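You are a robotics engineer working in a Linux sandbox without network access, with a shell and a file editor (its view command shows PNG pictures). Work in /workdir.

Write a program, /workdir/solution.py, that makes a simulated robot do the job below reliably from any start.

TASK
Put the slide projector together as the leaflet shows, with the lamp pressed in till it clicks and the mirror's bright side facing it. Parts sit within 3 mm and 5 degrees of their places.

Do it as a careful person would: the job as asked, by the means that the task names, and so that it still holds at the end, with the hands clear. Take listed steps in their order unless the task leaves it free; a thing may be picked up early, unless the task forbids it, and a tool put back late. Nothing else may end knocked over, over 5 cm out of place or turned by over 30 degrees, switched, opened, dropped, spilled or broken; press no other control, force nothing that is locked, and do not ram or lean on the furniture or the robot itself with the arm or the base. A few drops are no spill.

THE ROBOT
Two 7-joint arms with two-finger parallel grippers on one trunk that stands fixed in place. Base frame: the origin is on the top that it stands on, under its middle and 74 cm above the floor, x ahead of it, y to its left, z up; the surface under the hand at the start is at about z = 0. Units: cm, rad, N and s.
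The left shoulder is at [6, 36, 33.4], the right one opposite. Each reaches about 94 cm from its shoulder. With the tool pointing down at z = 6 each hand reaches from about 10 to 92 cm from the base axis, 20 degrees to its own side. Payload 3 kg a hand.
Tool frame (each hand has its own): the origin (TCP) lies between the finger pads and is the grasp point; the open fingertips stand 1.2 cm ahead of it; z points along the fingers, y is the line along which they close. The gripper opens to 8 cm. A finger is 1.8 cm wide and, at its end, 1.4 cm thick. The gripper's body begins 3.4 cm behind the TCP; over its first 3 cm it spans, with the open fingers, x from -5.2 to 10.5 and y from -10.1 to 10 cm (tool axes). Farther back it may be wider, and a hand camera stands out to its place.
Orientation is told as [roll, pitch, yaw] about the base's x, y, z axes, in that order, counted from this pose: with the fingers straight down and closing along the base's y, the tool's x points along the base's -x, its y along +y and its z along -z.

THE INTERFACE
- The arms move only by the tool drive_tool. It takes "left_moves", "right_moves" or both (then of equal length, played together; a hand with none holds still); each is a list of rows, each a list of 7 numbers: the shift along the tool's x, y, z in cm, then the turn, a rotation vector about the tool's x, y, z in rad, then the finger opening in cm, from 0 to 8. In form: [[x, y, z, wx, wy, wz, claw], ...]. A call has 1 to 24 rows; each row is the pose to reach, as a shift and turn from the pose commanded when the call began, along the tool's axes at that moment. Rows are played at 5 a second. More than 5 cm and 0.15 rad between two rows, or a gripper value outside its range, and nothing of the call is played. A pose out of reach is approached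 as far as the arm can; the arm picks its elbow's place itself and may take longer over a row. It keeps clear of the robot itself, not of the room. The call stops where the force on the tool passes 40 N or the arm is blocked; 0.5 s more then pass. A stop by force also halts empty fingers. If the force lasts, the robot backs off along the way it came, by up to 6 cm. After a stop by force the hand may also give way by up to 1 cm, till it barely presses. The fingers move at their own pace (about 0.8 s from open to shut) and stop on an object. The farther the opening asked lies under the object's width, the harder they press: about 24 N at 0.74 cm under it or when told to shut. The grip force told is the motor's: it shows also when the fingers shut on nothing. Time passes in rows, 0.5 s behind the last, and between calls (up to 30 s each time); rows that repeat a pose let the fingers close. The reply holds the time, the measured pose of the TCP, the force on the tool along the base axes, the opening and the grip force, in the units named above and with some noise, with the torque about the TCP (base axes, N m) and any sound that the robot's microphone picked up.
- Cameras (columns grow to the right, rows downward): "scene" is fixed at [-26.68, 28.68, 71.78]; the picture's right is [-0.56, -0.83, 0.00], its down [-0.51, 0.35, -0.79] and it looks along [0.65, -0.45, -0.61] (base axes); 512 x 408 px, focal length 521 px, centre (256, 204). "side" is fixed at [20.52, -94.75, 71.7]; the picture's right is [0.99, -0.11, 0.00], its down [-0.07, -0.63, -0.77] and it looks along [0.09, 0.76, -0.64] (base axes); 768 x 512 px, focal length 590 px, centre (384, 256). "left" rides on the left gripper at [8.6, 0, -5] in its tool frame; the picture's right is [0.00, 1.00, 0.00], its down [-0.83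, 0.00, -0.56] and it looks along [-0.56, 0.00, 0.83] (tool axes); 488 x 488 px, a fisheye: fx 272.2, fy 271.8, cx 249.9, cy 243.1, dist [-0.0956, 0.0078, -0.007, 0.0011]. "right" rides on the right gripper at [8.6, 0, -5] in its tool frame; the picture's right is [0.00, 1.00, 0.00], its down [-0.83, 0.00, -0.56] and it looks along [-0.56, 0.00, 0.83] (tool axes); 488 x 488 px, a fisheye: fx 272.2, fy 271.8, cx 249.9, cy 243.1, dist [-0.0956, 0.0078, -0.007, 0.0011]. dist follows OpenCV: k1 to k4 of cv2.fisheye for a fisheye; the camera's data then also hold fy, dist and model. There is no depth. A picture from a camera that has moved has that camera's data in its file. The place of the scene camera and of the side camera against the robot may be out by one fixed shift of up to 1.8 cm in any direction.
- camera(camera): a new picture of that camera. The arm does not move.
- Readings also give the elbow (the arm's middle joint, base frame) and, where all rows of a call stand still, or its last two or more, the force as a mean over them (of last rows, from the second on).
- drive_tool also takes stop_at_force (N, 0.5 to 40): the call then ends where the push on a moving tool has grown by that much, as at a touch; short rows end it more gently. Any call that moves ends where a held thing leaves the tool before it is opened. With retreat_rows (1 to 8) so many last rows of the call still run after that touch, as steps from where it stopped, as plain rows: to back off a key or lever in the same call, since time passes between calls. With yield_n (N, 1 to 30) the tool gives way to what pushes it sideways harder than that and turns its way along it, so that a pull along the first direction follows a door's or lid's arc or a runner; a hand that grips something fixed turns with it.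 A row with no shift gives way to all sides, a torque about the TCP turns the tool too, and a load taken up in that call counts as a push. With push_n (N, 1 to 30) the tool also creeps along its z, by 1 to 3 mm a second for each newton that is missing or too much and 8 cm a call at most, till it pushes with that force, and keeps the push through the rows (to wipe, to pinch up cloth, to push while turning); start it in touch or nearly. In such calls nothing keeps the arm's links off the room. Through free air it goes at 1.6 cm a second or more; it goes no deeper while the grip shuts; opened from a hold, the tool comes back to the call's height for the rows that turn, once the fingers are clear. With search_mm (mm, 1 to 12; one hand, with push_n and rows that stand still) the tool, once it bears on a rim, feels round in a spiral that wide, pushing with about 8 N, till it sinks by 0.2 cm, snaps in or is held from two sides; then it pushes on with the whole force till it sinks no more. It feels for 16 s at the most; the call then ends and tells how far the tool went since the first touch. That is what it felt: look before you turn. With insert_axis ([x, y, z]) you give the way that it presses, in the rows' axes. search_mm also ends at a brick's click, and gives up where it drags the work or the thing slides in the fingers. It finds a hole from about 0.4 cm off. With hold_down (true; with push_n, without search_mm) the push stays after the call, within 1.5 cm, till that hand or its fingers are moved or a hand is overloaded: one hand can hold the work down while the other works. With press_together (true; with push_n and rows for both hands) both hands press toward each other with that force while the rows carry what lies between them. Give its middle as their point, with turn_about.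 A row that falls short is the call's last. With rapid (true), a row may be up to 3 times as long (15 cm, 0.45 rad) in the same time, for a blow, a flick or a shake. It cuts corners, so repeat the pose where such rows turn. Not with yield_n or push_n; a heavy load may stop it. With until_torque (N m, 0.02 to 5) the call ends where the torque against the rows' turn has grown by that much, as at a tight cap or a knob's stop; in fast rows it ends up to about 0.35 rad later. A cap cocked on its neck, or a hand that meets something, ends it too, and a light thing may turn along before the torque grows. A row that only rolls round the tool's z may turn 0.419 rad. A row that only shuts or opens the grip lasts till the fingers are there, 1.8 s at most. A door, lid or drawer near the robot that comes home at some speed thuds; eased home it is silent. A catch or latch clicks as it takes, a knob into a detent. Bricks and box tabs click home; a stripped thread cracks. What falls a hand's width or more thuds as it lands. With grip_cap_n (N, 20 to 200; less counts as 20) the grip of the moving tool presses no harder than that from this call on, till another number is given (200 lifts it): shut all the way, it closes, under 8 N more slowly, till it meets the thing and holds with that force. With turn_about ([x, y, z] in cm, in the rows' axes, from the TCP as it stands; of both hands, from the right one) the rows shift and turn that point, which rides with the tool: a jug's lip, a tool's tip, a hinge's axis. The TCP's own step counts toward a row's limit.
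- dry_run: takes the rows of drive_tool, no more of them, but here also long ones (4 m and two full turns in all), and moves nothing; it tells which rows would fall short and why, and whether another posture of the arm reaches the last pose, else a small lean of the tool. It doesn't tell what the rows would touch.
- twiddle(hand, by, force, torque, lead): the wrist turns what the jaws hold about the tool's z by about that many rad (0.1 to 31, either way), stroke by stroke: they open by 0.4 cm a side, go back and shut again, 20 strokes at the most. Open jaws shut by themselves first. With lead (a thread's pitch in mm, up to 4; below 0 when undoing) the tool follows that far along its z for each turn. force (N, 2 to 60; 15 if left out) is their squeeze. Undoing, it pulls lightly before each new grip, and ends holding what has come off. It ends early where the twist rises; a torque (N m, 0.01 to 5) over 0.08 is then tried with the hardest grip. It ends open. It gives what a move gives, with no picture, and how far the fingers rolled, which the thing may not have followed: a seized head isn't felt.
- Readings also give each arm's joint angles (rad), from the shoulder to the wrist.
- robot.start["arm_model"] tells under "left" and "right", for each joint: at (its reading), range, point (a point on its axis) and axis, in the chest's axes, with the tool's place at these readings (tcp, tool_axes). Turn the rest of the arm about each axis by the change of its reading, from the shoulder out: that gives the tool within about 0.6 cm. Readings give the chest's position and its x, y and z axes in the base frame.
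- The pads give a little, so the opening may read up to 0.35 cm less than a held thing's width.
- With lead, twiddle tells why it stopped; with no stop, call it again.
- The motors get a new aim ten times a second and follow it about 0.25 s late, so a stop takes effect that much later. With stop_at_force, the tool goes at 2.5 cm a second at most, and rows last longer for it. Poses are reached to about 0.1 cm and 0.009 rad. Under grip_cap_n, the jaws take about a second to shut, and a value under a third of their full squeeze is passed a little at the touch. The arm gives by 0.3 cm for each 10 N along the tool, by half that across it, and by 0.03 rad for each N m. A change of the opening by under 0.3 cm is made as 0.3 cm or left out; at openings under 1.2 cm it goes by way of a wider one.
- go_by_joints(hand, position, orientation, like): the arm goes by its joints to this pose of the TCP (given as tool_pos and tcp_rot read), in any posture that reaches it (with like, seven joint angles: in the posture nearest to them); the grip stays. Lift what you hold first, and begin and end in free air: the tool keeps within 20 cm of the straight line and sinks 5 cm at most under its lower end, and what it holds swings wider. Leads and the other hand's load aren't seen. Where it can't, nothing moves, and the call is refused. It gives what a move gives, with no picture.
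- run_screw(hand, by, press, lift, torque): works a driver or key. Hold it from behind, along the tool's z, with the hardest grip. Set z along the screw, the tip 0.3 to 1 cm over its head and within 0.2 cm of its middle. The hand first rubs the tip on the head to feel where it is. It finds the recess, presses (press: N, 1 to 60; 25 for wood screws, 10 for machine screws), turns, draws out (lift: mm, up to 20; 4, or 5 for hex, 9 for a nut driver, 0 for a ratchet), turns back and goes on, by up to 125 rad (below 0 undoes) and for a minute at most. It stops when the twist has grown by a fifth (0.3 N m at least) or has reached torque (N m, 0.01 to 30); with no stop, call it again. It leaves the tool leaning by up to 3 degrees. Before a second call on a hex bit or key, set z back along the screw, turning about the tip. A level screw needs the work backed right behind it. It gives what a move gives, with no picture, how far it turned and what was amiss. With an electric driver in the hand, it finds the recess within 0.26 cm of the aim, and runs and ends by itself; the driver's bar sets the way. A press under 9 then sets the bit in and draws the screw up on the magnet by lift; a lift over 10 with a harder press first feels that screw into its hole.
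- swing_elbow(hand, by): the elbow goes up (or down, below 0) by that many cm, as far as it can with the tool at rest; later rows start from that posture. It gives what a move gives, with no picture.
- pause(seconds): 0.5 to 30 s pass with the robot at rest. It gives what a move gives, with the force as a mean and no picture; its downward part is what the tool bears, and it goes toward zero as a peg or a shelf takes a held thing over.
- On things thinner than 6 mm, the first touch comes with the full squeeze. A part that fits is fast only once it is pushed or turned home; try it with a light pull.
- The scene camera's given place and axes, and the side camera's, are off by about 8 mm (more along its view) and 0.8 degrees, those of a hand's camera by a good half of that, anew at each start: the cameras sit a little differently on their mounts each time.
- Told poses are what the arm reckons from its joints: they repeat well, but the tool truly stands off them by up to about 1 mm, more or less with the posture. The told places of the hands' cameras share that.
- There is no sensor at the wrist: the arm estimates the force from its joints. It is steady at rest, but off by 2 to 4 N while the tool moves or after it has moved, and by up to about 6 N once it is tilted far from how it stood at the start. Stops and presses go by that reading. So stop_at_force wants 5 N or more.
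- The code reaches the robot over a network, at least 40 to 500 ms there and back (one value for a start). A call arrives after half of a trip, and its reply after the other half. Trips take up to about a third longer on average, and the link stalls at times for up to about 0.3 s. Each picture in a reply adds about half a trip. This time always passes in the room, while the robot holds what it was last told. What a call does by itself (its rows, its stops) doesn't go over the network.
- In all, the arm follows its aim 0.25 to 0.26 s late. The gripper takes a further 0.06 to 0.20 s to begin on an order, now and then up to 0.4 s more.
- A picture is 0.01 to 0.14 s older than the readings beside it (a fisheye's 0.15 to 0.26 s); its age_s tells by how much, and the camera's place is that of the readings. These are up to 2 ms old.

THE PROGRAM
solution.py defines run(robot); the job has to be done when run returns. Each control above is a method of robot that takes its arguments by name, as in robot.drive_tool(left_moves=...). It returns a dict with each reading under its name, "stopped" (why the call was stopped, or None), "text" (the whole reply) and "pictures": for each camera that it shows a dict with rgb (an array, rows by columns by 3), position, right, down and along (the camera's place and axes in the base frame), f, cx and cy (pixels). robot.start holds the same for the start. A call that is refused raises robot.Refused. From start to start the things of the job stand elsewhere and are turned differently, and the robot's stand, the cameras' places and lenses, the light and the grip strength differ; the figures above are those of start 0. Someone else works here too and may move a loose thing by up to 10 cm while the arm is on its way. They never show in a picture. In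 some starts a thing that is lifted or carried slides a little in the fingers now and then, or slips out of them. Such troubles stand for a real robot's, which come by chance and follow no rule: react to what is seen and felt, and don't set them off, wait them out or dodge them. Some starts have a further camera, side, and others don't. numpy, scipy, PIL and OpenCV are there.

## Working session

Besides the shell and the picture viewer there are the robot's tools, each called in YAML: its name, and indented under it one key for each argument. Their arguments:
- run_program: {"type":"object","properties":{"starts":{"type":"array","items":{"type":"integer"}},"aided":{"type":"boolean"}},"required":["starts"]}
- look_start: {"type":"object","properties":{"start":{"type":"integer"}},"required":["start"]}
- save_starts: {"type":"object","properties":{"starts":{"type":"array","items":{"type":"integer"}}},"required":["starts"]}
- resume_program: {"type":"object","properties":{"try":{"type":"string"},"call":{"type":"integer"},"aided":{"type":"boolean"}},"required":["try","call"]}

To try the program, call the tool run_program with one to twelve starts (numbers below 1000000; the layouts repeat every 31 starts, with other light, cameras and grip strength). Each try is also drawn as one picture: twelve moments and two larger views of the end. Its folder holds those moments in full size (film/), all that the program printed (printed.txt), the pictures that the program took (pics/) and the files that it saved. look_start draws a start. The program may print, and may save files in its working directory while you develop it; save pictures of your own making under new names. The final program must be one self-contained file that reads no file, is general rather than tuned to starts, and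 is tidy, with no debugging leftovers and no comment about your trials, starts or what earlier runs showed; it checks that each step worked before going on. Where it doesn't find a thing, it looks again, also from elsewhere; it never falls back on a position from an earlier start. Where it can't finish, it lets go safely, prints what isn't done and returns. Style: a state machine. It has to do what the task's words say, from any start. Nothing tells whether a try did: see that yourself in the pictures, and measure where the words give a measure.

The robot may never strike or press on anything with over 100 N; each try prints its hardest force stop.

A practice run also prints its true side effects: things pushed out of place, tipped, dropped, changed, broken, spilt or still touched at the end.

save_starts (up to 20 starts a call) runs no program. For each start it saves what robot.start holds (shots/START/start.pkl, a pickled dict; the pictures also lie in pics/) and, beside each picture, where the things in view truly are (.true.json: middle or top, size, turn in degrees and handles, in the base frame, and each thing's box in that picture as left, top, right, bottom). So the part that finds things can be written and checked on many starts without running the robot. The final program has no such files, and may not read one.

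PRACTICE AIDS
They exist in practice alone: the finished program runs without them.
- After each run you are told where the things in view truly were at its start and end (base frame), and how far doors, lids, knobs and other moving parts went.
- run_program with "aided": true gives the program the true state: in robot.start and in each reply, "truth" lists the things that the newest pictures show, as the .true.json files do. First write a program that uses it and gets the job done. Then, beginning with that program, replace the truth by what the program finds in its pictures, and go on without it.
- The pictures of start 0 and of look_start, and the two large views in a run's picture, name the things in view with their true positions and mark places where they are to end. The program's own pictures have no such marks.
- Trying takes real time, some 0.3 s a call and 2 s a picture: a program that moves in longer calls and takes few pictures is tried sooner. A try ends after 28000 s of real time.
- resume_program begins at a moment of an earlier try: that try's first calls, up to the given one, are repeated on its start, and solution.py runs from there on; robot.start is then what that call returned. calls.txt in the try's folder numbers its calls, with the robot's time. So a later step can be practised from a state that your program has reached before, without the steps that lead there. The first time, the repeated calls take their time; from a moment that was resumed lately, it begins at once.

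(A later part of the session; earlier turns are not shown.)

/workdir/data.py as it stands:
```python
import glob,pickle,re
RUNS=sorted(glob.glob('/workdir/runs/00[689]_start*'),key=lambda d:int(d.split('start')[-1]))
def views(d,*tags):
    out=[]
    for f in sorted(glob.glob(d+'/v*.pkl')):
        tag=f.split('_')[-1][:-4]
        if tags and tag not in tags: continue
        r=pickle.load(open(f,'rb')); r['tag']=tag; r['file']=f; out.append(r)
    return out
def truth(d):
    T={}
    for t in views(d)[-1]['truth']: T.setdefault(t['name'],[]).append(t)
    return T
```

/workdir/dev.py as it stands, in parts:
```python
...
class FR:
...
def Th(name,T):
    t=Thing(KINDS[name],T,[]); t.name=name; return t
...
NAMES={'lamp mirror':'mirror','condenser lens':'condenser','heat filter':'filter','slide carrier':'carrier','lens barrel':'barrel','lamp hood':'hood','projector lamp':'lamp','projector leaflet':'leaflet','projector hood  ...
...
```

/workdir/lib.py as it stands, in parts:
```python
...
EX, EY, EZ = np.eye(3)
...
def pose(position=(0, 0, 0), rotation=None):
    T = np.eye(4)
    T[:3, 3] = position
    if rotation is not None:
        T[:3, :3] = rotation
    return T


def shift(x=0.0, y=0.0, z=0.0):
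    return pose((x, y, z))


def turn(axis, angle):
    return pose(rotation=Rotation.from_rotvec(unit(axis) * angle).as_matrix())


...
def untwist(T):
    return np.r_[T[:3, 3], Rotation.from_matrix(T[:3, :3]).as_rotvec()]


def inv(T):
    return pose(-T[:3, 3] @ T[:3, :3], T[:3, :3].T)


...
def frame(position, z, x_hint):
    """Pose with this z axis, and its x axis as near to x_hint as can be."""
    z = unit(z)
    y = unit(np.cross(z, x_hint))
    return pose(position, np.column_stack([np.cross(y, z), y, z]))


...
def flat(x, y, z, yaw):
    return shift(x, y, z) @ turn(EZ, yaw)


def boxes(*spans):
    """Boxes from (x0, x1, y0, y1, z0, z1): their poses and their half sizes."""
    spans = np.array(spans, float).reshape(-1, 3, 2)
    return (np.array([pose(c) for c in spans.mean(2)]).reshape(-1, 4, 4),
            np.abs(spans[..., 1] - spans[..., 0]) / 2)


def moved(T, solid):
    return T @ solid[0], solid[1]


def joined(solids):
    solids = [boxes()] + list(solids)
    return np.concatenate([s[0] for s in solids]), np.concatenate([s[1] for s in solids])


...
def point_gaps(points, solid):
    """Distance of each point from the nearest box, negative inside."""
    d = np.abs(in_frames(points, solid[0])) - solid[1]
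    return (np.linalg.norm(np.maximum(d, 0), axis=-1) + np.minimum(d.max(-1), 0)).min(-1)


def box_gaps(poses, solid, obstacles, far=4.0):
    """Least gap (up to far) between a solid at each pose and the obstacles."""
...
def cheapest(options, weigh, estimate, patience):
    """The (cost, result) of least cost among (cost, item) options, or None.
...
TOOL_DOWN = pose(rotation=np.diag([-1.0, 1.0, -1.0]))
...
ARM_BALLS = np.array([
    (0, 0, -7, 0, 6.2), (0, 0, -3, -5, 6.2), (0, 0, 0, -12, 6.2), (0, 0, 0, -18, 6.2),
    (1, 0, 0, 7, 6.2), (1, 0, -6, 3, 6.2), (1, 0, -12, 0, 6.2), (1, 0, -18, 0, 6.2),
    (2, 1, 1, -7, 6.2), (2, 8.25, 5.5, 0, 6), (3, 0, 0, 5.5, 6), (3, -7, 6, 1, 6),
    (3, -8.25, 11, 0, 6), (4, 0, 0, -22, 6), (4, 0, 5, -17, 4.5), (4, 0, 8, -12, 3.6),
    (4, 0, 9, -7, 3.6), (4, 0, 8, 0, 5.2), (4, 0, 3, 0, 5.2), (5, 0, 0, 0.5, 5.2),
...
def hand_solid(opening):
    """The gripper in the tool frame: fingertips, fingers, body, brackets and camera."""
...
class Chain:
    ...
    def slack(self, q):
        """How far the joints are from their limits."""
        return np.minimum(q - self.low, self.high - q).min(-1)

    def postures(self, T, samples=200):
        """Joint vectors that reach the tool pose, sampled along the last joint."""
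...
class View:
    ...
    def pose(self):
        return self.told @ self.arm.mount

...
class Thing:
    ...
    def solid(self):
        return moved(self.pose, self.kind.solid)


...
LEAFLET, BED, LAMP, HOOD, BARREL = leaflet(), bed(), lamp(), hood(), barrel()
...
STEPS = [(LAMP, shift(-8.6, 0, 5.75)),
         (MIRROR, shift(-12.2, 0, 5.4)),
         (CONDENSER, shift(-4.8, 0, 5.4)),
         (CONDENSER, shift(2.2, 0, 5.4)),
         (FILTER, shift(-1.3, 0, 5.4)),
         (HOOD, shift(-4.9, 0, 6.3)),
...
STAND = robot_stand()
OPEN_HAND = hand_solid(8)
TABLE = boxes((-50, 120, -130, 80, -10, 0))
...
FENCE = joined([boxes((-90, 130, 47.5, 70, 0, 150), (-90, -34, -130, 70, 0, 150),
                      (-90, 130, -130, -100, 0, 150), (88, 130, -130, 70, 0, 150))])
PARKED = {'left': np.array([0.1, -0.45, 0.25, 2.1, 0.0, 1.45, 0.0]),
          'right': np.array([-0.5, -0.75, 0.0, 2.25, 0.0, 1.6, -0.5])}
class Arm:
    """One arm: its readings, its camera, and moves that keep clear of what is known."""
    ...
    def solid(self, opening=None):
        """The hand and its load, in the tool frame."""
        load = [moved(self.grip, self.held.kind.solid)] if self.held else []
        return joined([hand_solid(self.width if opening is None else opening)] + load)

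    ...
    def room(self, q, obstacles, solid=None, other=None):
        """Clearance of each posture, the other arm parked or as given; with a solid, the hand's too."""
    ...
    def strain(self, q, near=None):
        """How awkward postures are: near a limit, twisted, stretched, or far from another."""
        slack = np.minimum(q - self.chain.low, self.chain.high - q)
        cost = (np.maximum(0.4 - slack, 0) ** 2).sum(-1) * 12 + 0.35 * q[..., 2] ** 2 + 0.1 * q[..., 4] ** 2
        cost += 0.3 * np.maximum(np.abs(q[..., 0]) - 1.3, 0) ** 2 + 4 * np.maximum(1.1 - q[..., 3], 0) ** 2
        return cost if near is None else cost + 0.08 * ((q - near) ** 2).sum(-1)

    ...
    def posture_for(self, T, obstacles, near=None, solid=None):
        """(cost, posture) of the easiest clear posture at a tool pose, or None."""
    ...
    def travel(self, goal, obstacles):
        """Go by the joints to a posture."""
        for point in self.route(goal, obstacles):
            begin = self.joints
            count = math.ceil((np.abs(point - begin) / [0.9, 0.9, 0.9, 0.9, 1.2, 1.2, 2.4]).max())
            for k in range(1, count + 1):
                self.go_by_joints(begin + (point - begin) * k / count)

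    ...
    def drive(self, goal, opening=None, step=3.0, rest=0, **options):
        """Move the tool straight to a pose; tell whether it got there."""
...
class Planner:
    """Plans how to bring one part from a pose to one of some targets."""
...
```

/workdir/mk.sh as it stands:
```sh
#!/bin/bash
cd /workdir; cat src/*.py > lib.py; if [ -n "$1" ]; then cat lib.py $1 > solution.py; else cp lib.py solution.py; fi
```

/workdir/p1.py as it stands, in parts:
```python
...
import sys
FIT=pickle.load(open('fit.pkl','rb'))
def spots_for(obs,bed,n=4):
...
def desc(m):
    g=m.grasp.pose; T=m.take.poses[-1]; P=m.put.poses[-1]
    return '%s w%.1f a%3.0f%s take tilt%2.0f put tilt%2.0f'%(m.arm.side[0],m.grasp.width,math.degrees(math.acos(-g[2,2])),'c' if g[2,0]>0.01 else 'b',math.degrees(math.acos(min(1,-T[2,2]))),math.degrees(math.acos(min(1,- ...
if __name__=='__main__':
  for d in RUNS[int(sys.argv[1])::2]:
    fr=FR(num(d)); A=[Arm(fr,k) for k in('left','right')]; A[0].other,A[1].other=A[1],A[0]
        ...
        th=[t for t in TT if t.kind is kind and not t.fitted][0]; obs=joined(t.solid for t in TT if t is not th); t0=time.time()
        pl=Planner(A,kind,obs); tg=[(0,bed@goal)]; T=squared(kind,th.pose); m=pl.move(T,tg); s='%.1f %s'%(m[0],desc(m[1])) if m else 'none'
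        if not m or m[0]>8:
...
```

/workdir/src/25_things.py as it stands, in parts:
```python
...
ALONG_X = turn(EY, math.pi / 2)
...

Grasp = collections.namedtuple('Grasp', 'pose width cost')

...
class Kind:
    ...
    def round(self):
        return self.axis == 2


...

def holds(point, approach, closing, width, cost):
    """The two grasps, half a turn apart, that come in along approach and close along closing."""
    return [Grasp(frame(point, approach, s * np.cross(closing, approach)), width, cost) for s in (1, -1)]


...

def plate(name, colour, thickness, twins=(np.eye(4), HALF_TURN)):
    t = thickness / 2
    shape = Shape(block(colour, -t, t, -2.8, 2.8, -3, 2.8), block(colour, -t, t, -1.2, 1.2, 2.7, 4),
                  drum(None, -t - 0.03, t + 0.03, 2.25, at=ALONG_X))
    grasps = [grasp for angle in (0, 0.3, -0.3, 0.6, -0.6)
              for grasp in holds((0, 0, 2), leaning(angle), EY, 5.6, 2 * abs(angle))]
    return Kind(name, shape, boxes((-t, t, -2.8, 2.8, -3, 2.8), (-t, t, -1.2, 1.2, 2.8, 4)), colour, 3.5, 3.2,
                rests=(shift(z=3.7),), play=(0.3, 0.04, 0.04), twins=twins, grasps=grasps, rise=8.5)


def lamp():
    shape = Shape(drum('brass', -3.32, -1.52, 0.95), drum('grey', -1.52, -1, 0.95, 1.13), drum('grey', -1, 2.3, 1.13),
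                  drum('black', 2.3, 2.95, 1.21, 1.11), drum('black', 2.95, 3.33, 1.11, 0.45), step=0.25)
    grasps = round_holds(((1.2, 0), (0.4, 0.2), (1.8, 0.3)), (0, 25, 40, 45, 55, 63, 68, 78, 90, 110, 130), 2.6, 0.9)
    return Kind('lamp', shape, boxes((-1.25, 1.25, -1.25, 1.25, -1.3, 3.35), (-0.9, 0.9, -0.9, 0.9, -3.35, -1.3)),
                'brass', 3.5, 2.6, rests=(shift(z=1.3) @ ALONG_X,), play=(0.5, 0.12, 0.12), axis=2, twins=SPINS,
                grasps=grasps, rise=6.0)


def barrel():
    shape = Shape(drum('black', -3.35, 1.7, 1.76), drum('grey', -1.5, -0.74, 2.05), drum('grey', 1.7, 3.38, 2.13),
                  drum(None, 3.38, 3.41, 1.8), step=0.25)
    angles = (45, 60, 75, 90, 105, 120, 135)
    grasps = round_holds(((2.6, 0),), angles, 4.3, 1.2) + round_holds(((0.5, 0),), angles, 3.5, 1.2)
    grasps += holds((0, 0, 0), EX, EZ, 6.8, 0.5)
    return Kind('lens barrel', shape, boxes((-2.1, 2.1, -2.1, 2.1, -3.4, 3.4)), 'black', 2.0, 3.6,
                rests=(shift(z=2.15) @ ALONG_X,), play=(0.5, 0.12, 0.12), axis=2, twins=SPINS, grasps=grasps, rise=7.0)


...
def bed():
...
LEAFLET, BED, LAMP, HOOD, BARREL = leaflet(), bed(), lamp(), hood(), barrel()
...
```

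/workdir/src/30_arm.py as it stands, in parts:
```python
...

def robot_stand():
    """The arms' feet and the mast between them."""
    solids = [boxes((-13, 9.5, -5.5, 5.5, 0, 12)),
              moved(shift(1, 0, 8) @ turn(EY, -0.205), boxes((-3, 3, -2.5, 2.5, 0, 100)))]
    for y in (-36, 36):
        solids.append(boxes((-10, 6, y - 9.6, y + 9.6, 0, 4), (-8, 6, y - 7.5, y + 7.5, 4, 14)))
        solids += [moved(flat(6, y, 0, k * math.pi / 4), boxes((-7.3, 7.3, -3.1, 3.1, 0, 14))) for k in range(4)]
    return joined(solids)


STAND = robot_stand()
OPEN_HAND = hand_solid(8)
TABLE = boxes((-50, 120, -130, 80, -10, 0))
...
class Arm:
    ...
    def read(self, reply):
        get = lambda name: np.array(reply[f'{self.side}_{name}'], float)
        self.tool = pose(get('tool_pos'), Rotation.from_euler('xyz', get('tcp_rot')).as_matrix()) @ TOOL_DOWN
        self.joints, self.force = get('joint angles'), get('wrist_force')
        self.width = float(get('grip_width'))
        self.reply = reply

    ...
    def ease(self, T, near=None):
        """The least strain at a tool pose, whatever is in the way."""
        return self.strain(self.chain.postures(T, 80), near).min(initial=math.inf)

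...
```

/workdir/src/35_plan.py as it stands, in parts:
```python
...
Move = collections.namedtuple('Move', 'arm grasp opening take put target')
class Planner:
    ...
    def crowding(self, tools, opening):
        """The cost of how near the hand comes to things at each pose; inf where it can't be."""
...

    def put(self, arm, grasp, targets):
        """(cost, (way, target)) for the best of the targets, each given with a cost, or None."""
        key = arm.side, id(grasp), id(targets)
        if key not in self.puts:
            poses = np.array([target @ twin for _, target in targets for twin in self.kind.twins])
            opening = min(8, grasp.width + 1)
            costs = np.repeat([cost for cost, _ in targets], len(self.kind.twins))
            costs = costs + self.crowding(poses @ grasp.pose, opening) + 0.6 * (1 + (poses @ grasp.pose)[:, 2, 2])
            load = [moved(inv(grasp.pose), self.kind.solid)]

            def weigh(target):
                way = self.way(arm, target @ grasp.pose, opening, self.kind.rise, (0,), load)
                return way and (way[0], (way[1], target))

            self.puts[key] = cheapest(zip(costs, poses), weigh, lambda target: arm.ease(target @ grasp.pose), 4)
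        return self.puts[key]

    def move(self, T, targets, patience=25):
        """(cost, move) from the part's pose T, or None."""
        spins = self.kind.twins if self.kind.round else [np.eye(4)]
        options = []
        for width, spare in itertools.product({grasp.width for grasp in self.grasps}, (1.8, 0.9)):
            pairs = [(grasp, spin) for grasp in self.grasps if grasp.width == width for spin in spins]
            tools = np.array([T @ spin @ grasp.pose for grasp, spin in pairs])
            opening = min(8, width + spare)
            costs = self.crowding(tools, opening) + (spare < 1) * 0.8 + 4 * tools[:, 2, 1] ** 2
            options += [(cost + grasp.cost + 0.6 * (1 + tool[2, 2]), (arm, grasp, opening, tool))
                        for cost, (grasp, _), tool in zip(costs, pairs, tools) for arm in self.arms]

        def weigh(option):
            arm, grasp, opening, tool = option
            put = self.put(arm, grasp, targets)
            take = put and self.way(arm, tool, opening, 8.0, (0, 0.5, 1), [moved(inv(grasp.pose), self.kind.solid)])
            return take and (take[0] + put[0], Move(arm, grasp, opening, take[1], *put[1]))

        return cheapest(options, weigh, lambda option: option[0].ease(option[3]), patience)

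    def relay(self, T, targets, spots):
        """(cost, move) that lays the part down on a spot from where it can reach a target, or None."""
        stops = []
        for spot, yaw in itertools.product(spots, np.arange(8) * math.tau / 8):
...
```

```bash
cd /workdir && python3 - <<'E'
import re
s=open('src/30_arm.py').read()
a=s.index('def robot_stand'); b=s.index('STAND = robot_stand()')
s=s[:a]+'''def robot_stand():
    """The arms' feet and the mast between them."""
    solids = [boxes((-5, 5, -5, 5, 0, 7), (-14, 7, -3.2, 3.2, 7, 9.8)),
              moved(shift(-0.2, 0, 9) @ turn(EY, -0.22), boxes((-2.2, 2.2, -2, 2, 0, 100)))]
    for y in (-36, 36):
        solids.append(boxes((-10, 6, y - 9.6, y + 9.6, 0, 4), (-8, 4, y - 7.5, y + 7.5, 4, 14)))
        solids += [moved(flat(6, y, 0, k * math.pi / 4), boxes((-7.3, 7.3, -3, 3, 0, 6), (-6.2, 6.2, -2.6, 2.6, 6, 14)))
                   for k in range(4)]
    return joined(solids)


'''+s[b:]
open('src/30_arm.py','w').write(s)

s=open('src/25_things.py').read()
s=s.replace("Grasp = collections.namedtuple('Grasp', 'pose width cost')","# A rough grasp is only good for shifting a part out of a tight corner.\nGrasp = collections.namedtuple('Grasp', 'pose width cost rough', defaults=[False])")
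a=s.index('def holds('); b=s.index('def plate(')
s=s[:a]+'''def holds(point, approach, closing, *more):
    """The two grasps, half a turn apart, that come in along approach and close along closing."""
    return [Grasp(frame(point, approach, s * np.cross(closing, approach)), *more) for s in (1, -1)]


def leaning(angle):
    return np.array([math.sin(angle), 0, -math.cos(angle)])


def round_holds(heights, angles, width, depths, skews=(0,), rough=False):
    """Grasps across a round body, skewed or not; the fingertips reach so deep beyond its axis."""
    grasps = []
    for (height, cost), angle, depth, skew in itertools.product(heights, np.radians(angles), depths, np.radians(skews)):
        back = max(0, 1.2 * math.sin(angle) + 0.9 * abs(math.cos(angle)) - depth)
        span = (width + 1.8 * abs(math.sin(skew))) / math.cos(skew)
        price = cost + 2 * (depths[0] - depth) + 3 * skew ** 2
        grasps += [grasp._replace(pose=shift(z=height) @ turn(EX, skew) @ grasp.pose)
                   for grasp in holds((-back, 0, 0), leaning(angle), EY, span, price, rough)]
    return grasps


def rough_holds(heights, width, depths, length):
    """Skewed grasps across a round body, and those from end to end."""
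    grasps = round_holds(heights, (40, 65, 90, 115, 140), width, depths, (0, 20, -20, 40, -40), True)
    return grasps + [grasp for depth in depths for grasp in holds((depth - 1.2, 0, 0), EX, EZ, length, 1.5 - depth, True)]


'''+s[b:]
s=s.replace("""    grasps = round_holds(((1.2, 0), (0.4, 0.2), (1.8, 0.3)), (0, 25, 40, 45, 55, 63, 68, 78, 90, 110, 130), 2.6, 0.9)
""","""    grasps = round_holds(((1.2, 0), (0.4, 0.2), (1.8, 0.3)), (0, 25, 40, 45, 55, 63, 68), 2.4, (0.9,))
    grasps += rough_holds(((0, 0), (1.8, 0.3), (-1.8, 0.5)), 2.4, (0.9, 0.4), 6.7)
""")
s=s.replace("""    angles = (45, 60, 75, 90, 105, 120, 135)
    grasps = round_holds(((2.6, 0),), angles, 4.3, 1.2) + round_holds(((0.5, 0),), angles, 3.5, 1.2)
    grasps += holds((0, 0, 0), EX, EZ, 6.8, 0.5)
""","""    grasps = round_holds(((2.6, 0),), (45, 60, 75, 90, 105, 120, 135), 4.3, (1.2, 0.7))
    grasps += rough_holds(((0.3, 0), (-1.5, 0.4), (2.2, 0.4)), 4.2, (1.2, 0.6), 6.8)
""")
open('src/25_things.py','w').write(s)

s=open('src/35_plan.py').read()
a=s.index('    def put(')
s=s[:a]+'''    def put(self, arm, grasp, targets):
        """(cost, (way, target)) for the best of the targets, each given with a cost, or None."""
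        key = arm.side, id(grasp), id(targets)
        if key not in self.puts:
            costs, poses = (np.array(column) for column in zip(*targets))
            opening = min(8, grasp.width + 1)
            tools = poses @ grasp.pose
            costs = costs + self.crowding(tools, opening) + 0.6 * (1 + tools[:, 2, 2])
            load = [moved(inv(grasp.pose), self.kind.solid)]

            def weigh(target):
                way = self.way(arm, target @ grasp.pose, opening, self.kind.rise, (0,), load)
                return way and (way[0], (way[1], target))

            best = cheapest(zip(costs, poses), weigh, lambda target: arm.ease(target @ grasp.pose), 3)
            self.puts[key] = best, targets
        return self.puts[key][0]

    def move(self, T, targets, rough=False, patience=20):
        """(cost, move) from the part's pose T, or None."""
        spins = self.kind.twins if self.kind.round else [np.eye(4)]
        grasps = [grasp for grasp in self.grasps if rough or not grasp.rough]
        options = []
        for width, spare in itertools.product({grasp.width for grasp in grasps}, (1.8, 0.9)):
            pairs = [(grasp, spin) for grasp in grasps if grasp.width == width for spin in spins]
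            tools = np.array([T @ spin @ grasp.pose for grasp, spin in pairs])
            opening = min(8, width + spare)
            costs = self.crowding(tools, opening) + (spare < 1) * 0.8 + 4 * tools[:, 2, 1] ** 2
            options += [(cost + grasp.cost + 0.6 * (1 + tool[2, 2]), (arm, grasp, opening, tool))
                        for cost, (grasp, _), tool in zip(costs, pairs, tools) for arm in self.arms]

        def weigh(option):
            arm, grasp, opening, tool = option
            take = self.way(arm, tool, opening, 8.0, (0, 0.5, 1), [moved(inv(grasp.pose), self.kind.solid)])
            put = take and self.put(arm, grasp, targets)
            return put and (take[0] + put[0], Move(arm, grasp, opening, take[1], *put[1]))

        return cheapest(options, weigh, lambda option: option[0].ease(option[3]), patience)

    def relay(self, T, targets, spots):
        """(cost, move) that lays the part down on a spot from where it can reach a target, or None."""
        stops = []
        for spot, yaw in itertools.product(spots, np.arange(8) * math.tau / 8):
            rest = flat(*spot, yaw) @ self.kind.rests[0]
            if box_gaps(rest[None], self.kind.solid, self.obstacles)[0] > 2:
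                onward = self.move(rest, targets, patience=3)
                if onward:
                    stops.append((onward[0], rest))
        return self.move(T, stops, rough=True) if stops else None


'''
open('src/35_plan.py','w').write(s)
E
./mk.sh
cat > lay.py <<'E'
from dev import *
import json,glob
FIT=pickle.load(open('fit.pkl','rb')); L={}
rnd=np.random.default_rng(1)
for n in range(31):
    if n in FIT: L[n]=FIT[n]; continue
    T={}
    for m in (n,n+31):
      for f in glob.glob(f'shots/{m}/pics/*.true.json'):
        for t in json.load(open(f))['things']:
            if 'size' in t and t['name'] in NAMES: T[(t['name'],tuple(np.round(np.array(t['centre'])/2)))]=t
    out=[]
    for t in T.values():
        k=NAMES[t['name']]; c=t['centre']; y=math.radians(t['yaw'])
        if k in('bed','hood_board','glass_board'): P=flat(c[0],c[1],0,y)
        elif k=='leaflet': P=flat(c[0],c[1],0,y+math.pi/2)@shift(-9.65)
        elif k=='hood': P=flat(c[0],c[1],c[2]-1.15,y)
        elif k in('barrel','lamp'): P=flat(*c,y)@turn(EY,math.pi/2)
        else: P=flat(c[0],c[1],c[2]-.5,y)
        out.append([k,P])
    D=dict(out)
    if 'glass_board' not in D:
        p=np.mean([P[:3,3] for k,P in out if k in('mirror','filter','carrier','condenser')],0); R=D['filter']
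        out.append(['glass_board',pose([*(R[:3,3]+R[:3,0]*4)[:2],0],R[:3,:3])])
    if 'bed' not in D: out.append(['bed',flat(D['leaflet'][0,3]-16.9,D['leaflet'][1,3],0,-math.pi/2)])
    la=[o for o in out if o[0]=='lamp'][0]; obs=joined(Th(k,P).solid for k,P in out if k!='lamp')
    C=[flat(*la[1][:3,3],a)@ALONG_X for a in rnd.uniform(0,6.28,30)]; g=np.minimum(box_gaps(np.array(C),LAMP.solid,obs),0); la[1]=C[int(np.argmax(g))]
    L[n]=out; print(n,len(out),g.max())
pickle.dump(L,open('lay.pkl','wb'))
E
python3 lay.py
python3 - <<'E'
s=open('/workdir/p1.py').read()
s=s.replace("open('fit.pkl'","open('lay.pkl'").replace("for d in RUNS[int(sys.argv[1])::2]:","for d in ['start%d'%n for n in eval(sys.argv[1])]:").replace("tg=[(0,bed@goal)]","tg=[(0,bed@goal@w) for w in kind.twins]")
s=s.replace("'%s w%.1f a%3.0f%s take tilt%2.0f put tilt%2.0f'","'%s w%.1f a%3.0f%s t%2.0f p%2.0f'")
open('/workdir/p1.py','w').write(s)
E
export OMP_NUM_THREADS=1; (timeout 560 python3 p1.py "[0,4,14,18,2]" > o0.txt 2>&1 & timeout 560 python3 p1.py "[3,9,15,5,6]" > o1.txt 2>&1; wait); cat o0.txt o1.txt
```

```text
11 12 0.0
13 12 0.0
16 12 0.0
19 12 0.0
21 12 0.0
22 12 0.0
23 12 0.0
24 12 0.0
25 12 0.0
26 12 0.0
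27 12 0.0
28 12 0.0
29 12 0.0
30 12 0.0
0 lamp: none | relay 3.1 r w6.7 a 90b t15 p 0 [48. 26.] (4s);  hood: 4.3 r w7.0 a 17b t17 p17 (0s);  slide : none | relay NONE (6s);  lens b: 1.0 l w4.3 a 90c t16 p 0 (0s)
4 lamp: none | relay NONE (3s);  hood: 1.8 l w7.0 a 17c t17 p17 (0s);  lens b: 6.2 r w4.3 a 90c t17 p30 (0s)
14 lamp: none | relay 2.8 r w6.7 a 90b t 0 p 0 [ 56. -70.] (4s);  hood: 1.9 l w7.0 a 32b t31 p32 (0s);  lens b: 8.0 r w4.3 a 45b t39 p47 (1s)
18 lamp: none | relay NONE (3s);  hood: 2.8 l w7.0 a 32b t32 p32 (0s);  lens b: 13.8 r w4.3 a 90b t15 p 0 | relay 1.6 l w4.3 a105b t16 p15 [56. 30.] (3s)
2 lamp: none | relay 2.2 r w3.2 a113c t30 p25 [56. 18.] (4s);  hood: 3.9 r w7.0 a  0b t 1 p 0 (0s);  lens b: none | relay 2.2 l w4.2 a 65c t19 p25 [56. 18.] (4s)
3 lamp: none | relay 2.0 r w6.7 a 90b t 2 p 0 [34. 24.] (4s);  hood: 3.9 r w7.0 a  0b t 5 p 0 (0s);  lens b: none | relay 3.6 l w5.1 a113c t36 p25 [56. 20.] (4s)
9 lamp: none | relay 3.8 l w4.6 a 71b t23 p25 [52. 12.] (4s);  conden: none | relay NONE (11s);  heat f: none | relay NONE (11s);  hood: 5.7 r w3.4 a 20c t20 p20 (1s);  slide : none | relay NONE (11s);  lens b: none | relay 5.7 l w4.3 a 75c t 9 p15 [52. 12.] (7s)
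15 lamp: none | relay 3.8 l w3.2 a113c t27 p25 [42. 22.] (3s);  conden: none | relay NONE (11s);  heat f: none | relay NONE (11s);  hood: 6.6 r w3.4 a 20c t20 p20 (1s);  slide : none | relay NONE (10s);  lens b: 3.3 l w4.3 a105c t27 p33 (0s)
5 lamp: none | relay 0.9 r w2.4 a 68b t31 p22 [26. 22.] (5s);  hood: 3.9 r w7.0 a  0b t 5 p 0 (0s);  lens b: none | relay 1.3 r w4.2 a115c t26 p25 [56. 20.] (3s)
6 lamp: none | relay 1.0 r w2.4 a 90c t 4 p 0 [ 56. -66.] (3s);  hood: 1.3 l w7.0 a 17b t17 p17 (0s);  lens b: 1.7 r w4.3 a105c t23 p33 (0s)
```

```bash
cd /workdir && cat > p2.py <<'E'
from dev import *
import sys
from p1 import FIT,desc
def terms(a,q,obstacles,solid):
    q=np.atleast_2d(q); other=PARKED[a.other.side]
    balls, others, radii = a.chain.balls(q), a.other.chain.balls(other), ARM_BALLS[:, 4]; o={}
    for nm,around in dict(obs=obstacles,stand=STAND,table=TABLE,fence=FENCE,ohand=moved(a.other.chain.tool(other), OPEN_HAND)).items():
        o['arm-'+nm]=(point_gaps(balls[:, 5:], around) - radii[5:]).min(); o['hand-'+nm]=box_gaps(a.chain.tool(q),solid,around).min()
    o['arm-arm']=(np.linalg.norm(balls[:, 4:, None] - others, axis=-1) - radii[4:, None] - radii).min()-2
    o['self']=(np.linalg.norm(balls[:, 15:, None] - balls[:, None, :7], axis=-1) - radii[15:, None] - radii[:7]).min()
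    tools=a.chain.tool(q); near = np.concatenate([balls[:, :8], np.broadcast_to(others, balls.shape)], 1); near = (near - tools[:, None, :3, 3]) @ tools[:, :3, :3]
    g=point_gaps(near, solid) - np.r_[radii[:8], radii + 2]; o['hand-self']=g[:,:8].min(); o['hand-oarm']=g[:,8:].min()
    return {k:round(float(v),1) for k,v in o.items() if v<1.2}
def why(a,T,obs,op):
    q=a.chain.postures(T); q=q[(a.chain.slack(q)>.06)&(q[:,3]>.75)]
    if not len(q): return 'no IK'
    q=q[::max(1,len(q)//30)]; g=a.room(q,obs); k=np.argmax(np.minimum(g,3)-.1*a.strain(q)); return '%.1f %s %s'%(g[k],terms(a,q[k],obs,hand_solid(op)),q[k].round(1))
def setup(n,step):
    fr=FR(n); A=[Arm(fr,k) for k in('left','right')]; A[0].other,A[1].other=A[1],A[0]
    TT=[Th(k,P) for k,P in FIT[n]]; bed=[t for t in TT if t.kind is BED][0].pose
    for k,(kind,goal) in enumerate(STEPS):
        th=[t for t in TT if t.kind is kind and not t.fitted][0]; obs=joined(t.solid for t in TT if t is not th)
        if k==step: return A,th,obs,bed@goal,TT
        th.pose=bed@goal; th.fitted=True
if __name__=='__main__':
  for n,step in eval(sys.argv[1]):
    A,th,obs,G,TT=setup(n,step); kind=th.kind; pl=Planner(A,kind,obs); print('==',n,kind.name,th.pose[:3,3],G[:3,3])
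    for nm,P in(('take',th.pose),('put',G)):
      for g in pl.grasps[:2]:
        T=P@g.pose; print(nm,pl.crowding(T[None],6.6))
        for a in A: print('   ',a.side,why(a,T,obs,6.6), pl.way(a,T,6.6,8,(0,)) is not None)
E
OMP_NUM_THREADS=1 python3 p2.py "[(9,3),(9,4),(9,6),(0,6)]"
```

```text
== 9 condenser [23.7 -1.5  3.8] [ 23.7 -27.2   5.4]
take [0.012]
    left 5.2 {'hand-obs': 0.9} [ 1.1  0.3  0.   2.7 -0.   0.2 -0.4] True
    right 9.5 {'hand-obs': 0.9} [ 0.5  0.2  0.4  2.7 -0.5  0.2 -3.3] False
take [0.447]
    left 3.9 {'hand-obs': 0.9} [ 0.6  0.3  0.4  2.6 -0.4  0.3 -3.3] True
    right 9.4 {'hand-obs': 0.9} [ 1.1  0.2  0.   2.7 -0.   0.2 -0.5] True
put [0.]
    left 1.0 {'hand-obs': 1.2, 'hand-oarm': 1.0} [ 1.3  0.7  0.   1.8 -0.   0.7 -0.2] False
    right 3.0 {'hand-obs': 1.2} [-0.3  0.2  1.   2.9  2.5 -0.2 -0.3] False
put [0.]
    left 1.2 {'hand-obs': 1.2, 'hand-oarm': 1.2} [ 1.1  0.7  0.2  1.8 -0.2  0.7 -3.3] False
    right 3.0 {'hand-obs': 1.2} [ 1.3  0.2 -1.   2.9 -2.5 -0.2  1.2] False
== 9 heat filter [23.7  6.5  3.8] [ 23.7 -23.7   5.4]
take [0.]
    left 3.2 {} [ 0.5  0.2  0.4  2.9 -0.4  0.1 -0.2] False
    right 10.9 {} [ 0.8  0.4  0.3  2.5 -0.4  0.3 -3.3] True
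take [0.]
    left 3.4 {} [ 0.6  0.2  0.3  2.9 -0.3  0.1 -3.4] False
    right 9.3 {} [ 1.2  0.3  0.   2.5 -0.   0.3 -0.4] True
put [0.012]
    left 2.5 {'hand-obs': 1.2} [ 1.3  0.6  0.   1.9 -0.   0.6 -0.3] False
    right 5.5 {'hand-obs': 1.2} [ 1.3  0.2 -0.9  2.8 -2.5 -0.3 -1.7] False
put [0.012]
    left 2.5 {'hand-obs': 1.2} [ 1.   0.6  0.2  1.9 -0.2  0.6 -3.3] False
    right 5.3 {'hand-obs': 1.2} [ 1.3  0.2 -0.9  2.8 -2.5 -0.3  1.4] False
== 9 slide carrier [14.7 -1.5  3.8] [ 23.7 -31.2   5.4]
take [inf]
    left 5.6 {'hand-stand': -0.6} [ 1.3  0.2  0.1  2.8 -0.1  0.2 -0.2] True
    right 7.7 {'hand-stand': -0.6} [ 0.8  0.2  0.4  2.8 -0.5  0.2 -3. ] True
take [inf]
    left 5.2 {'hand-stand': -0.6} [ 1.1  0.2  0.2  2.7 -0.2  0.2 -3.2] True
    right 7.6 {'hand-stand': -0.6} [ 0.8  0.2  0.4  2.8 -0.5  0.2  0.1] True
put [0.768]
    left -0.7 {'hand-obs': 0.7, 'hand-stand': 1.1, 'hand-oarm': -0.7} [ 1.3  0.8  0.   1.6 -0.   0.8 -0.2] False
    right 1.3 {'hand-obs': 0.7, 'hand-stand': 1.1} [ 1.1  0.1 -1.1  2.9 -2.5 -0.2 -2.1] False
put [0.768]
    left -0.5 {'hand-obs': 0.7, 'hand-oarm': -0.5} [ 1.1  0.8  0.2  1.6 -0.2  0.8 -3.3] False
    right 1.5 {'hand-obs': 0.7} [ 1.1  0.1 -1.1  2.9 -2.6 -0.2  1. ] False
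== 0 slide carrier [17.3  2.9  3.8] [ 28.7 -26.2   5.4]
take [inf]
    left 3.6 {'hand-stand': 0.0} [ 0.7  0.2  0.5  2.8 -0.5  0.2  0.1] True
    right 5.9 {'hand-stand': 0.0} [ 0.9  0.3  0.3  2.7 -0.3  0.2 -3.3] True
take [inf]
    left 3.5 {'hand-stand': 0.0} [ 0.6  0.2  0.5  2.8 -0.5  0.2 -3. ] True
    right 4.0 {'hand-stand': 0.0} [ 1.2  0.2  0.1  2.7 -0.1  0.2 -0.3] True
put [0.768]
    left 5.8 {'hand-obs': 0.7} [ 1.2  0.7  0.   1.8 -0.   0.7 -0.3] True
    right 6.8 {'hand-obs': 0.7} [-0.2  0.3  0.8  2.7  2.5 -0.3 -0.4] False
put [0.768]
    left 5.9 {'hand-obs': 0.7} [ 0.9  0.7  0.4  1.7 -0.4  0.7 -3.3] True
    right 6.8 {'hand-obs': 0.7} [ 1.1  0.3 -0.8  2.7 -2.5 -0.3  1.2] False
```

```bash
cd /workdir && cat > exp5.py <<'E'
np.set_printoptions(precision=2,suppress=True,linewidth=200)
def run(robot):
    L,R=Arm(robot,'left'),Arm(robot,'right'); L.other,R.other=R,L
    for a in (L,R): a.drive(shift(0,0,max(0,37-a.tool[2,3]))@a.aim,step=4.5)
    obs=boxes((-20,80,-100,50,0,12),(36,80,-60,20,0,28))
    R.travel(PARKED['right'],obs)
    def scan(a,T,d,name):
        rows=[untwist(inv(a.aim)@pose(np.array(d)*k*.5)@T).tolist()+[6.6] for k in range(20)]
        r=robot.dry_run(**{a.side+'_moves':rows}); print(name,T[:3,3],d,r['text'][:330],flush=True)
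    T=flat(24,-22,22,-math.pi/2)@TOOL_DOWN
    L.travel(L.posture_for(T,obs,L.joints,L.solid())[1],obs)
    print(L.joints)
    for z in (7.4,15): scan(L,flat(26,-36,z,-math.pi/2)@TOOL_DOWN,(-1,0,0),'base end-on')
    scan(L,flat(23.7,-25,7.4,-math.pi/2)@TOOL_DOWN,(0,-1,0),'base past')
    scan(L,flat(21,-1.5,5.8,-math.pi/2)@TOOL_DOWN,(-1,0,0),'mast')
    scan(L,flat(21,-1.5,7.5,-math.pi/2)@TOOL_DOWN,(-1,0,0),'mast')
    scan(L,flat(6,-15,2.1,-math.pi/2)@TOOL_DOWN,(0,-1,0),'base side-on')
    L.travel(PARKED['left'],obs)
    T=flat(24,-20,22,math.pi/2)@TOOL_DOWN
    R.travel(R.posture_for(T,obs,R.joints,R.solid())[1],obs)
    print(R.joints)
    scan(R,flat(23.7,-22,7.4,math.pi/2)@TOOL_DOWN,(0,-1,0),'own base')
    scan(R,flat(6,-15,2.1,math.pi/2)@TOOL_DOWN,(0,-1,0),'own base side-on')
E
./mk.sh exp5.py
```

```text
(no output)
```

run_program:
  starts: [9]
  aided: true

```text
start 9: the program crashed; ended at 4 s after 3 calls; force stops 0; side effects: none; picture: runs/010_start9/film.png
truly, at the start (base frame, cm): lamp mirror middle [32.7, 6.5, 4.3], turned -90.0 degrees; condenser lens middle [32.7, -1.5, 4.3], turned -90.0 degrees; heat filter middle [23.7, 6.5, 4.3], turned -90.0 degrees; condenser lens middle [23.7, -1.5, 4.3], turned -90.0 degrees; slide carrier middle [14.7, -1.5, 4.3], turned -90.0 degrees; lens barrel middle [9.3, -21.5, 2.2], turned 104.0 degrees; lamp hood middle [29.7, -61.9, 5.8], turned 54.0 degrees; projector lamp middle [35.0, -9.1, 1.3], turned 20.0 degrees; projector leaflet middle [51.3, -23.1, 13.3], turned -90.0 degrees; projector hood board middle [21.9, -54.6, 1.7], turned -84.0 degrees; projector glass board middle [23.7, 2.5, 1.1], turned -90.0 degrees
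truly, at the end (base frame, cm): lamp mirror middle [32.7, 6.5, 4.3], turned -90.0 degrees; condenser lens middle [32.7, -1.5, 4.3], turned -90.0 degrees; heat filter middle [23.7, 6.5, 4.3], turned -90.0 degrees; condenser lens middle [23.7, -1.5, 4.3], turned -90.0 degrees; slide carrier middle [14.7, -1.5, 4.3], turned -90.0 degrees; lens barrel middle [9.3, -21.5, 2.2], turned 104.0 degrees; lamp hood middle [29.7, -61.9, 5.8], turned 54.0 degrees; projector lamp middle [35.0, -9.1, 1.3], turned 20.0 degrees; projector leaflet middle [51.3, -23.1, 13.3], turned -90.0 degrees
Traceback (most recent call last):
  File "solution.py", line 1110, in run
    L.travel(L.posture_for(T,obs,L.joints,L.solid())[1],obs)
             ~~~~~~~~~~~~~~~~~~~~~~~~~~~~~~~~~~~~~~~^^^
TypeError: 'NoneType' object is not subscriptable
```

```bash
cd /workdir && sed -i 's/flat(24,-22,22,/flat(22,-18,20,/; s/flat(24,-20,22,/flat(22,-14,20,/; s/(36,80,-60,20,0,28)/(44,80,-60,20,0,28)/' exp5.py && ./mk.sh exp5.py && python3 - <<'E'
from dev import *
fr=FR(9); L,R=[Arm(fr,k) for k in('left','right')]; L.other,R.other=R,L
obs=boxes((-20,80,-100,50,0,12),(44,80,-60,20,0,28))
print(L.posture_for(flat(22,-18,20,-math.pi/2)@TOOL_DOWN,obs,L.joints,L.solid()),R.posture_for(flat(22,-14,20,math.pi/2)@TOOL_DOWN,obs,R.joints,R.solid()))
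E
```

```text
None (np.float64(2.5870620281765193), array([-0.022, -1.334,  1.178,  2.976,  1.147,  1.4  , -1.438]))
```

```bash
cd /workdir && python3 - <<'E'
from p2 import *
fr=FR(9); L,R=[Arm(fr,k) for k in('left','right')]; L.other,R.other=R,L
obs=boxes((-20,80,-100,50,0,12),(44,80,-60,20,0,28))
for y in(-18,-12,-6):
  print(why(L,flat(22,y,20,-math.pi/2)@TOOL_DOWN,obs,8)); print(why(L,flat(22,y,20,math.pi/2)@TOOL_DOWN,obs,8))
print(R.chain.tool(PARKED['right']),R.chain.balls(PARKED['right']).round(0))
print(L.chain.tool(PARKED['left']),L.chain.balls(PARKED['left']).round(0))
E
```

```text
0.8 {'hand-oarm': 0.8} [ 1.1  0.2  0.2  2.2 -0.1  0.8 -0.2]
0.0 {'hand-oarm': 0.0} [ 0.7  0.3  0.6  2.2 -0.2  0.8 -3.3]
5.0 {} [ 1.3  0.1 -0.1  2.4  0.   0.7 -0.3]
3.2 {} [ 0.6  0.1  0.6  2.4 -0.1  0.7 -3.4]
3.9 {} [ 1.3 -0.1 -0.1  2.5 -0.   0.7 -0.4]
3.5 {} [ 1.8 -0.1 -0.6  2.5 -0.1  0.7 -3.4]
[[ -0.999   0.      0.036  33.969]
 [ -0.      1.     -0.02  -51.279]
 [ -0.036  -0.02   -0.999  52.774]
 [  0.      0.      0.      1.   ]] [[  3. -42.  33.]
 [  5. -39.  28.]
 [  6. -36.  21.]
 [  6. -36.  15.]
 [  9. -30.  33.]
 [  4. -31.  38.]
 [ -1. -32.  42.]
 [ -5. -30.  47.]
 [ -8. -27.  52.]
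 [ -5. -24.  62.]
 [-10. -33.  62.]
 [ -3. -32.  70.]
 [  2. -34.  71.]
 [  6. -36.  72.]
 [ 13. -34.  72.]
 [ 19. -34.  72.]
 [ 24. -35.  73.]
 [ 29. -40.  73.]
 [ 27. -44.  73.]
 [ 25. -47.  73.]
 [ 33. -51.  77.]
 [ 33. -51.  72.]
 [ 33. -51.  67.]]
[[-0.946  0.318  0.062 45.671]
 [ 0.323  0.942  0.093 20.727]
 [-0.029  0.108 -0.994 49.698]
 [ 0.     0.     0.     1.   ]] [[ 5. 29. 33.]
 [ 6. 33. 28.]
 [ 6. 36. 21.]
 [ 6. 36. 15.]
 [ 7. 43. 33.]
 [ 4. 39. 39.]
 [ 1. 37. 44.]
 [-2. 37. 50.]
 [-3. 38. 56.]
 [ 1. 40. 66.]
 [-2. 29. 65.]
 [ 5. 31. 72.]
 [10. 30. 73.]
 [15. 28. 72.]
 [22. 32. 72.]
 [27. 33. 72.]
 [32. 32. 72.]
 [39. 29. 71.]
 [37. 24. 70.]
 [36. 21. 70.]
 [44. 18. 74.]
 [44. 19. 69.]
 [45. 19. 64.]]
```

```bash
cd /workdir && sed -i 's/flat(22,-18,20,/flat(22,-12,20,/' exp5.py && ./mk.sh exp5.py && python3 - <<'E'
from dev import *
fr=FR(9); L,R=[Arm(fr,k) for k in('left','right')]; L.other,R.other=R,L
for q in ([.35,-.6,-.8,2.2,-.4,1.4,-.4],[.4,-.5,-.9,2.2,-.45,1.3,-.4],[.4,-.6,-1.0,2.2,-.55,1.3,-.6]):
  q=np.array(q); print(R.chain.tool(q)[:3],R.chain.balls(q).round(0)[[0,4,9,10,13,17,20]].tolist())
E
```

```text
[[ -0.993  -0.117   0.009  41.026]
 [ -0.117   0.993   0.022 -62.092]
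 [ -0.011   0.02   -1.     43.029]] [[8.0, -43.0, 33.0], [4.0, -29.0, 33.0], [-3.0, -41.0, 65.0], [-6.0, -51.0, 60.0], [12.0, -54.0, 67.0], [35.0, -52.0, 64.0], [41.0, -63.0, 67.0]]
[[ -0.995  -0.094  -0.022  42.66 ]
 [ -0.093   0.995  -0.042 -64.923]
 [  0.026  -0.04   -0.999  39.558]] [[9.0, -42.0, 33.0], [3.0, -30.0, 33.0], [1.0, -41.0, 66.0], [-3.0, -51.0, 62.0], [15.0, -55.0, 66.0], [37.0, -54.0, 60.0], [43.0, -64.0, 64.0]]
[[ -0.973  -0.231   0.014  38.951]
 [ -0.231   0.972  -0.046 -70.088]
 [ -0.003  -0.047  -0.999  39.384]] [[9.0, -42.0, 33.0], [3.0, -30.0, 33.0], [-2.0, -44.0, 65.0], [-7.0, -52.0, 59.0], [11.0, -58.0, 65.0], [33.0, -59.0, 60.0], [39.0, -69.0, 64.0]]
```

run_program:
  starts: [9]
  aided: true

```text
start 9: the program ran to its end; ended at 19 s after 16 calls; force stops 0; side effects: none; picture: runs/011_start9/film.png
truly, at the start (base frame, cm): lamp mirror middle [32.7, 6.5, 4.3], turned -90.0 degrees; condenser lens middle [32.7, -1.5, 4.3], turned -90.0 degrees; heat filter middle [23.7, 6.5, 4.3], turned -90.0 degrees; condenser lens middle [23.7, -1.5, 4.3], turned -90.0 degrees; slide carrier middle [14.7, -1.5, 4.3], turned -90.0 degrees; lens barrel middle [9.3, -21.5, 2.2], turned 104.0 degrees; lamp hood middle [29.7, -61.9, 5.8], turned 54.0 degrees; projector lamp middle [35.0, -9.1, 1.3], turned 20.0 degrees; projector leaflet middle [51.3, -23.1, 13.3], turned -90.0 degrees; projector hood board middle [21.9, -54.6, 1.7], turned -84.0 degrees; projector glass board middle [23.7, 2.5, 1.1], turned -90.0 degrees
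truly, at the end (base frame, cm): lamp mirror middle [32.7, 6.5, 4.3], turned -90.0 degrees; condenser lens middle [32.7, -1.5, 4.3], turned -90.0 degrees; heat filter middle [23.7, 6.5, 4.3], turned -90.0 degrees; condenser lens middle [23.7, -1.5, 4.3], turned -90.0 degrees; slide carrier middle [14.7, -1.5, 4.3], turned -90.0 degrees; lens barrel middle [9.3, -21.5, 2.2], turned 104.0 degrees; lamp hood middle [29.7, -61.9, 5.8], turned 54.0 degrees; projector lamp middle [35.0, -9.1, 1.3], turned 20.0 degrees; projector bed middle [23.7, -25.0, 2.9], turned -90.0 degrees; projector glass board middle [23.7, 2.5, 1.1], turned -90.0 degrees; projector leaflet middle [51.3, -23.1, 13.3], turned -90.0 degrees
[ 0.84  0.07  0.41  2.36 -0.05  0.71 -0.28]
base end-on [ 26.  -36.    7.4] (-1, 0, 0) left hand would fall short: row 1, 2, 3, 4, 5, 6, 7, 8, 9, 10, 11, 12, 13, 14, 15, 16, 17, 18, 19, 20 (row 1: the arm would meet the robot's body; short by 8.0 cm and 0.0 rad; no clear posture reaches the last pose from here)
base end-on [ 26. -36.  15.] (-1, 0, 0) left hand would fall short: row 1, 2, 3, 4, 5, 6, 7, 8, 9, 10, 11, 12, 13, 14, 15, 16, 17, 18, 19, 20 (row 1: the arm would meet the other arm; short by 3.7 cm and 0.0 rad; no clear posture reaches the last pose from here)
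base past [ 23.7 -25.    7.4] (0, -1, 0) left hand would fall short: row 6, 7, 8, 9, 10, 11, 12, 13, 14, 15, 16, 17, 18, 19, 20 (row 6: the arm would meet the other arm; short by 0.4 cm and 0.0 rad; no clear posture reaches the last pose from here)
mast [21.  -1.5  5.8] (-1, 0, 0) left hand would fall short: row 19, 20 (row 19: the arm would meet the robot's body; short by 0.6 cm and 0.0 rad; no clear posture reaches the last pose from here; it does with the tool turned by [0.0, 0.262, 0.0] rad about the base axes)
mast [21.  -1.5  7.5] (-1, 0, 0) every row is in reach
base side-on [  6.  -15.    2.1] (0, -1, 0) left hand would fall short: row 13, 14, 15, 16, 17, 18, 19, 20 (row 13: the arm would meet the other arm; short by 0.7 cm and 0.0 rad; no clear posture reaches the last pose from here)
[ 0.02 -1.25  1.14  2.98  1.1   1.32 -1.41]
own base [ 23.7 -22.    7.4] (0, -1, 0) right hand would fall short: row 1, 2, 3, 4, 5, 6, 7, 8, 9, 10, 11, 12, 13, 14, 15, 16, 17, 18, 19, 20 (row 1: joint 2, 4 at its end (1 is at the shoulder); short by 10.2 cm and 0.0 rad; no clear posture reaches the last pose from here; it does with the tool turned by [-0.367, 0.367, 0.0] rad about the base axes)
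own base side-on [  6.  -15.    2.1] (0, -1, 0) right hand would fall short: row 1, 2, 3, 4, 5, 6, 7, 8, 9, 10, 11, 12, 13, 14, 15, 16, 17, 18, 19, 20 (row 1: joint 2, 4 at its end (1 is at the shoulder); short by 19.3 cm and 0.0 rad; no clear posture reaches the last pose from here)
```

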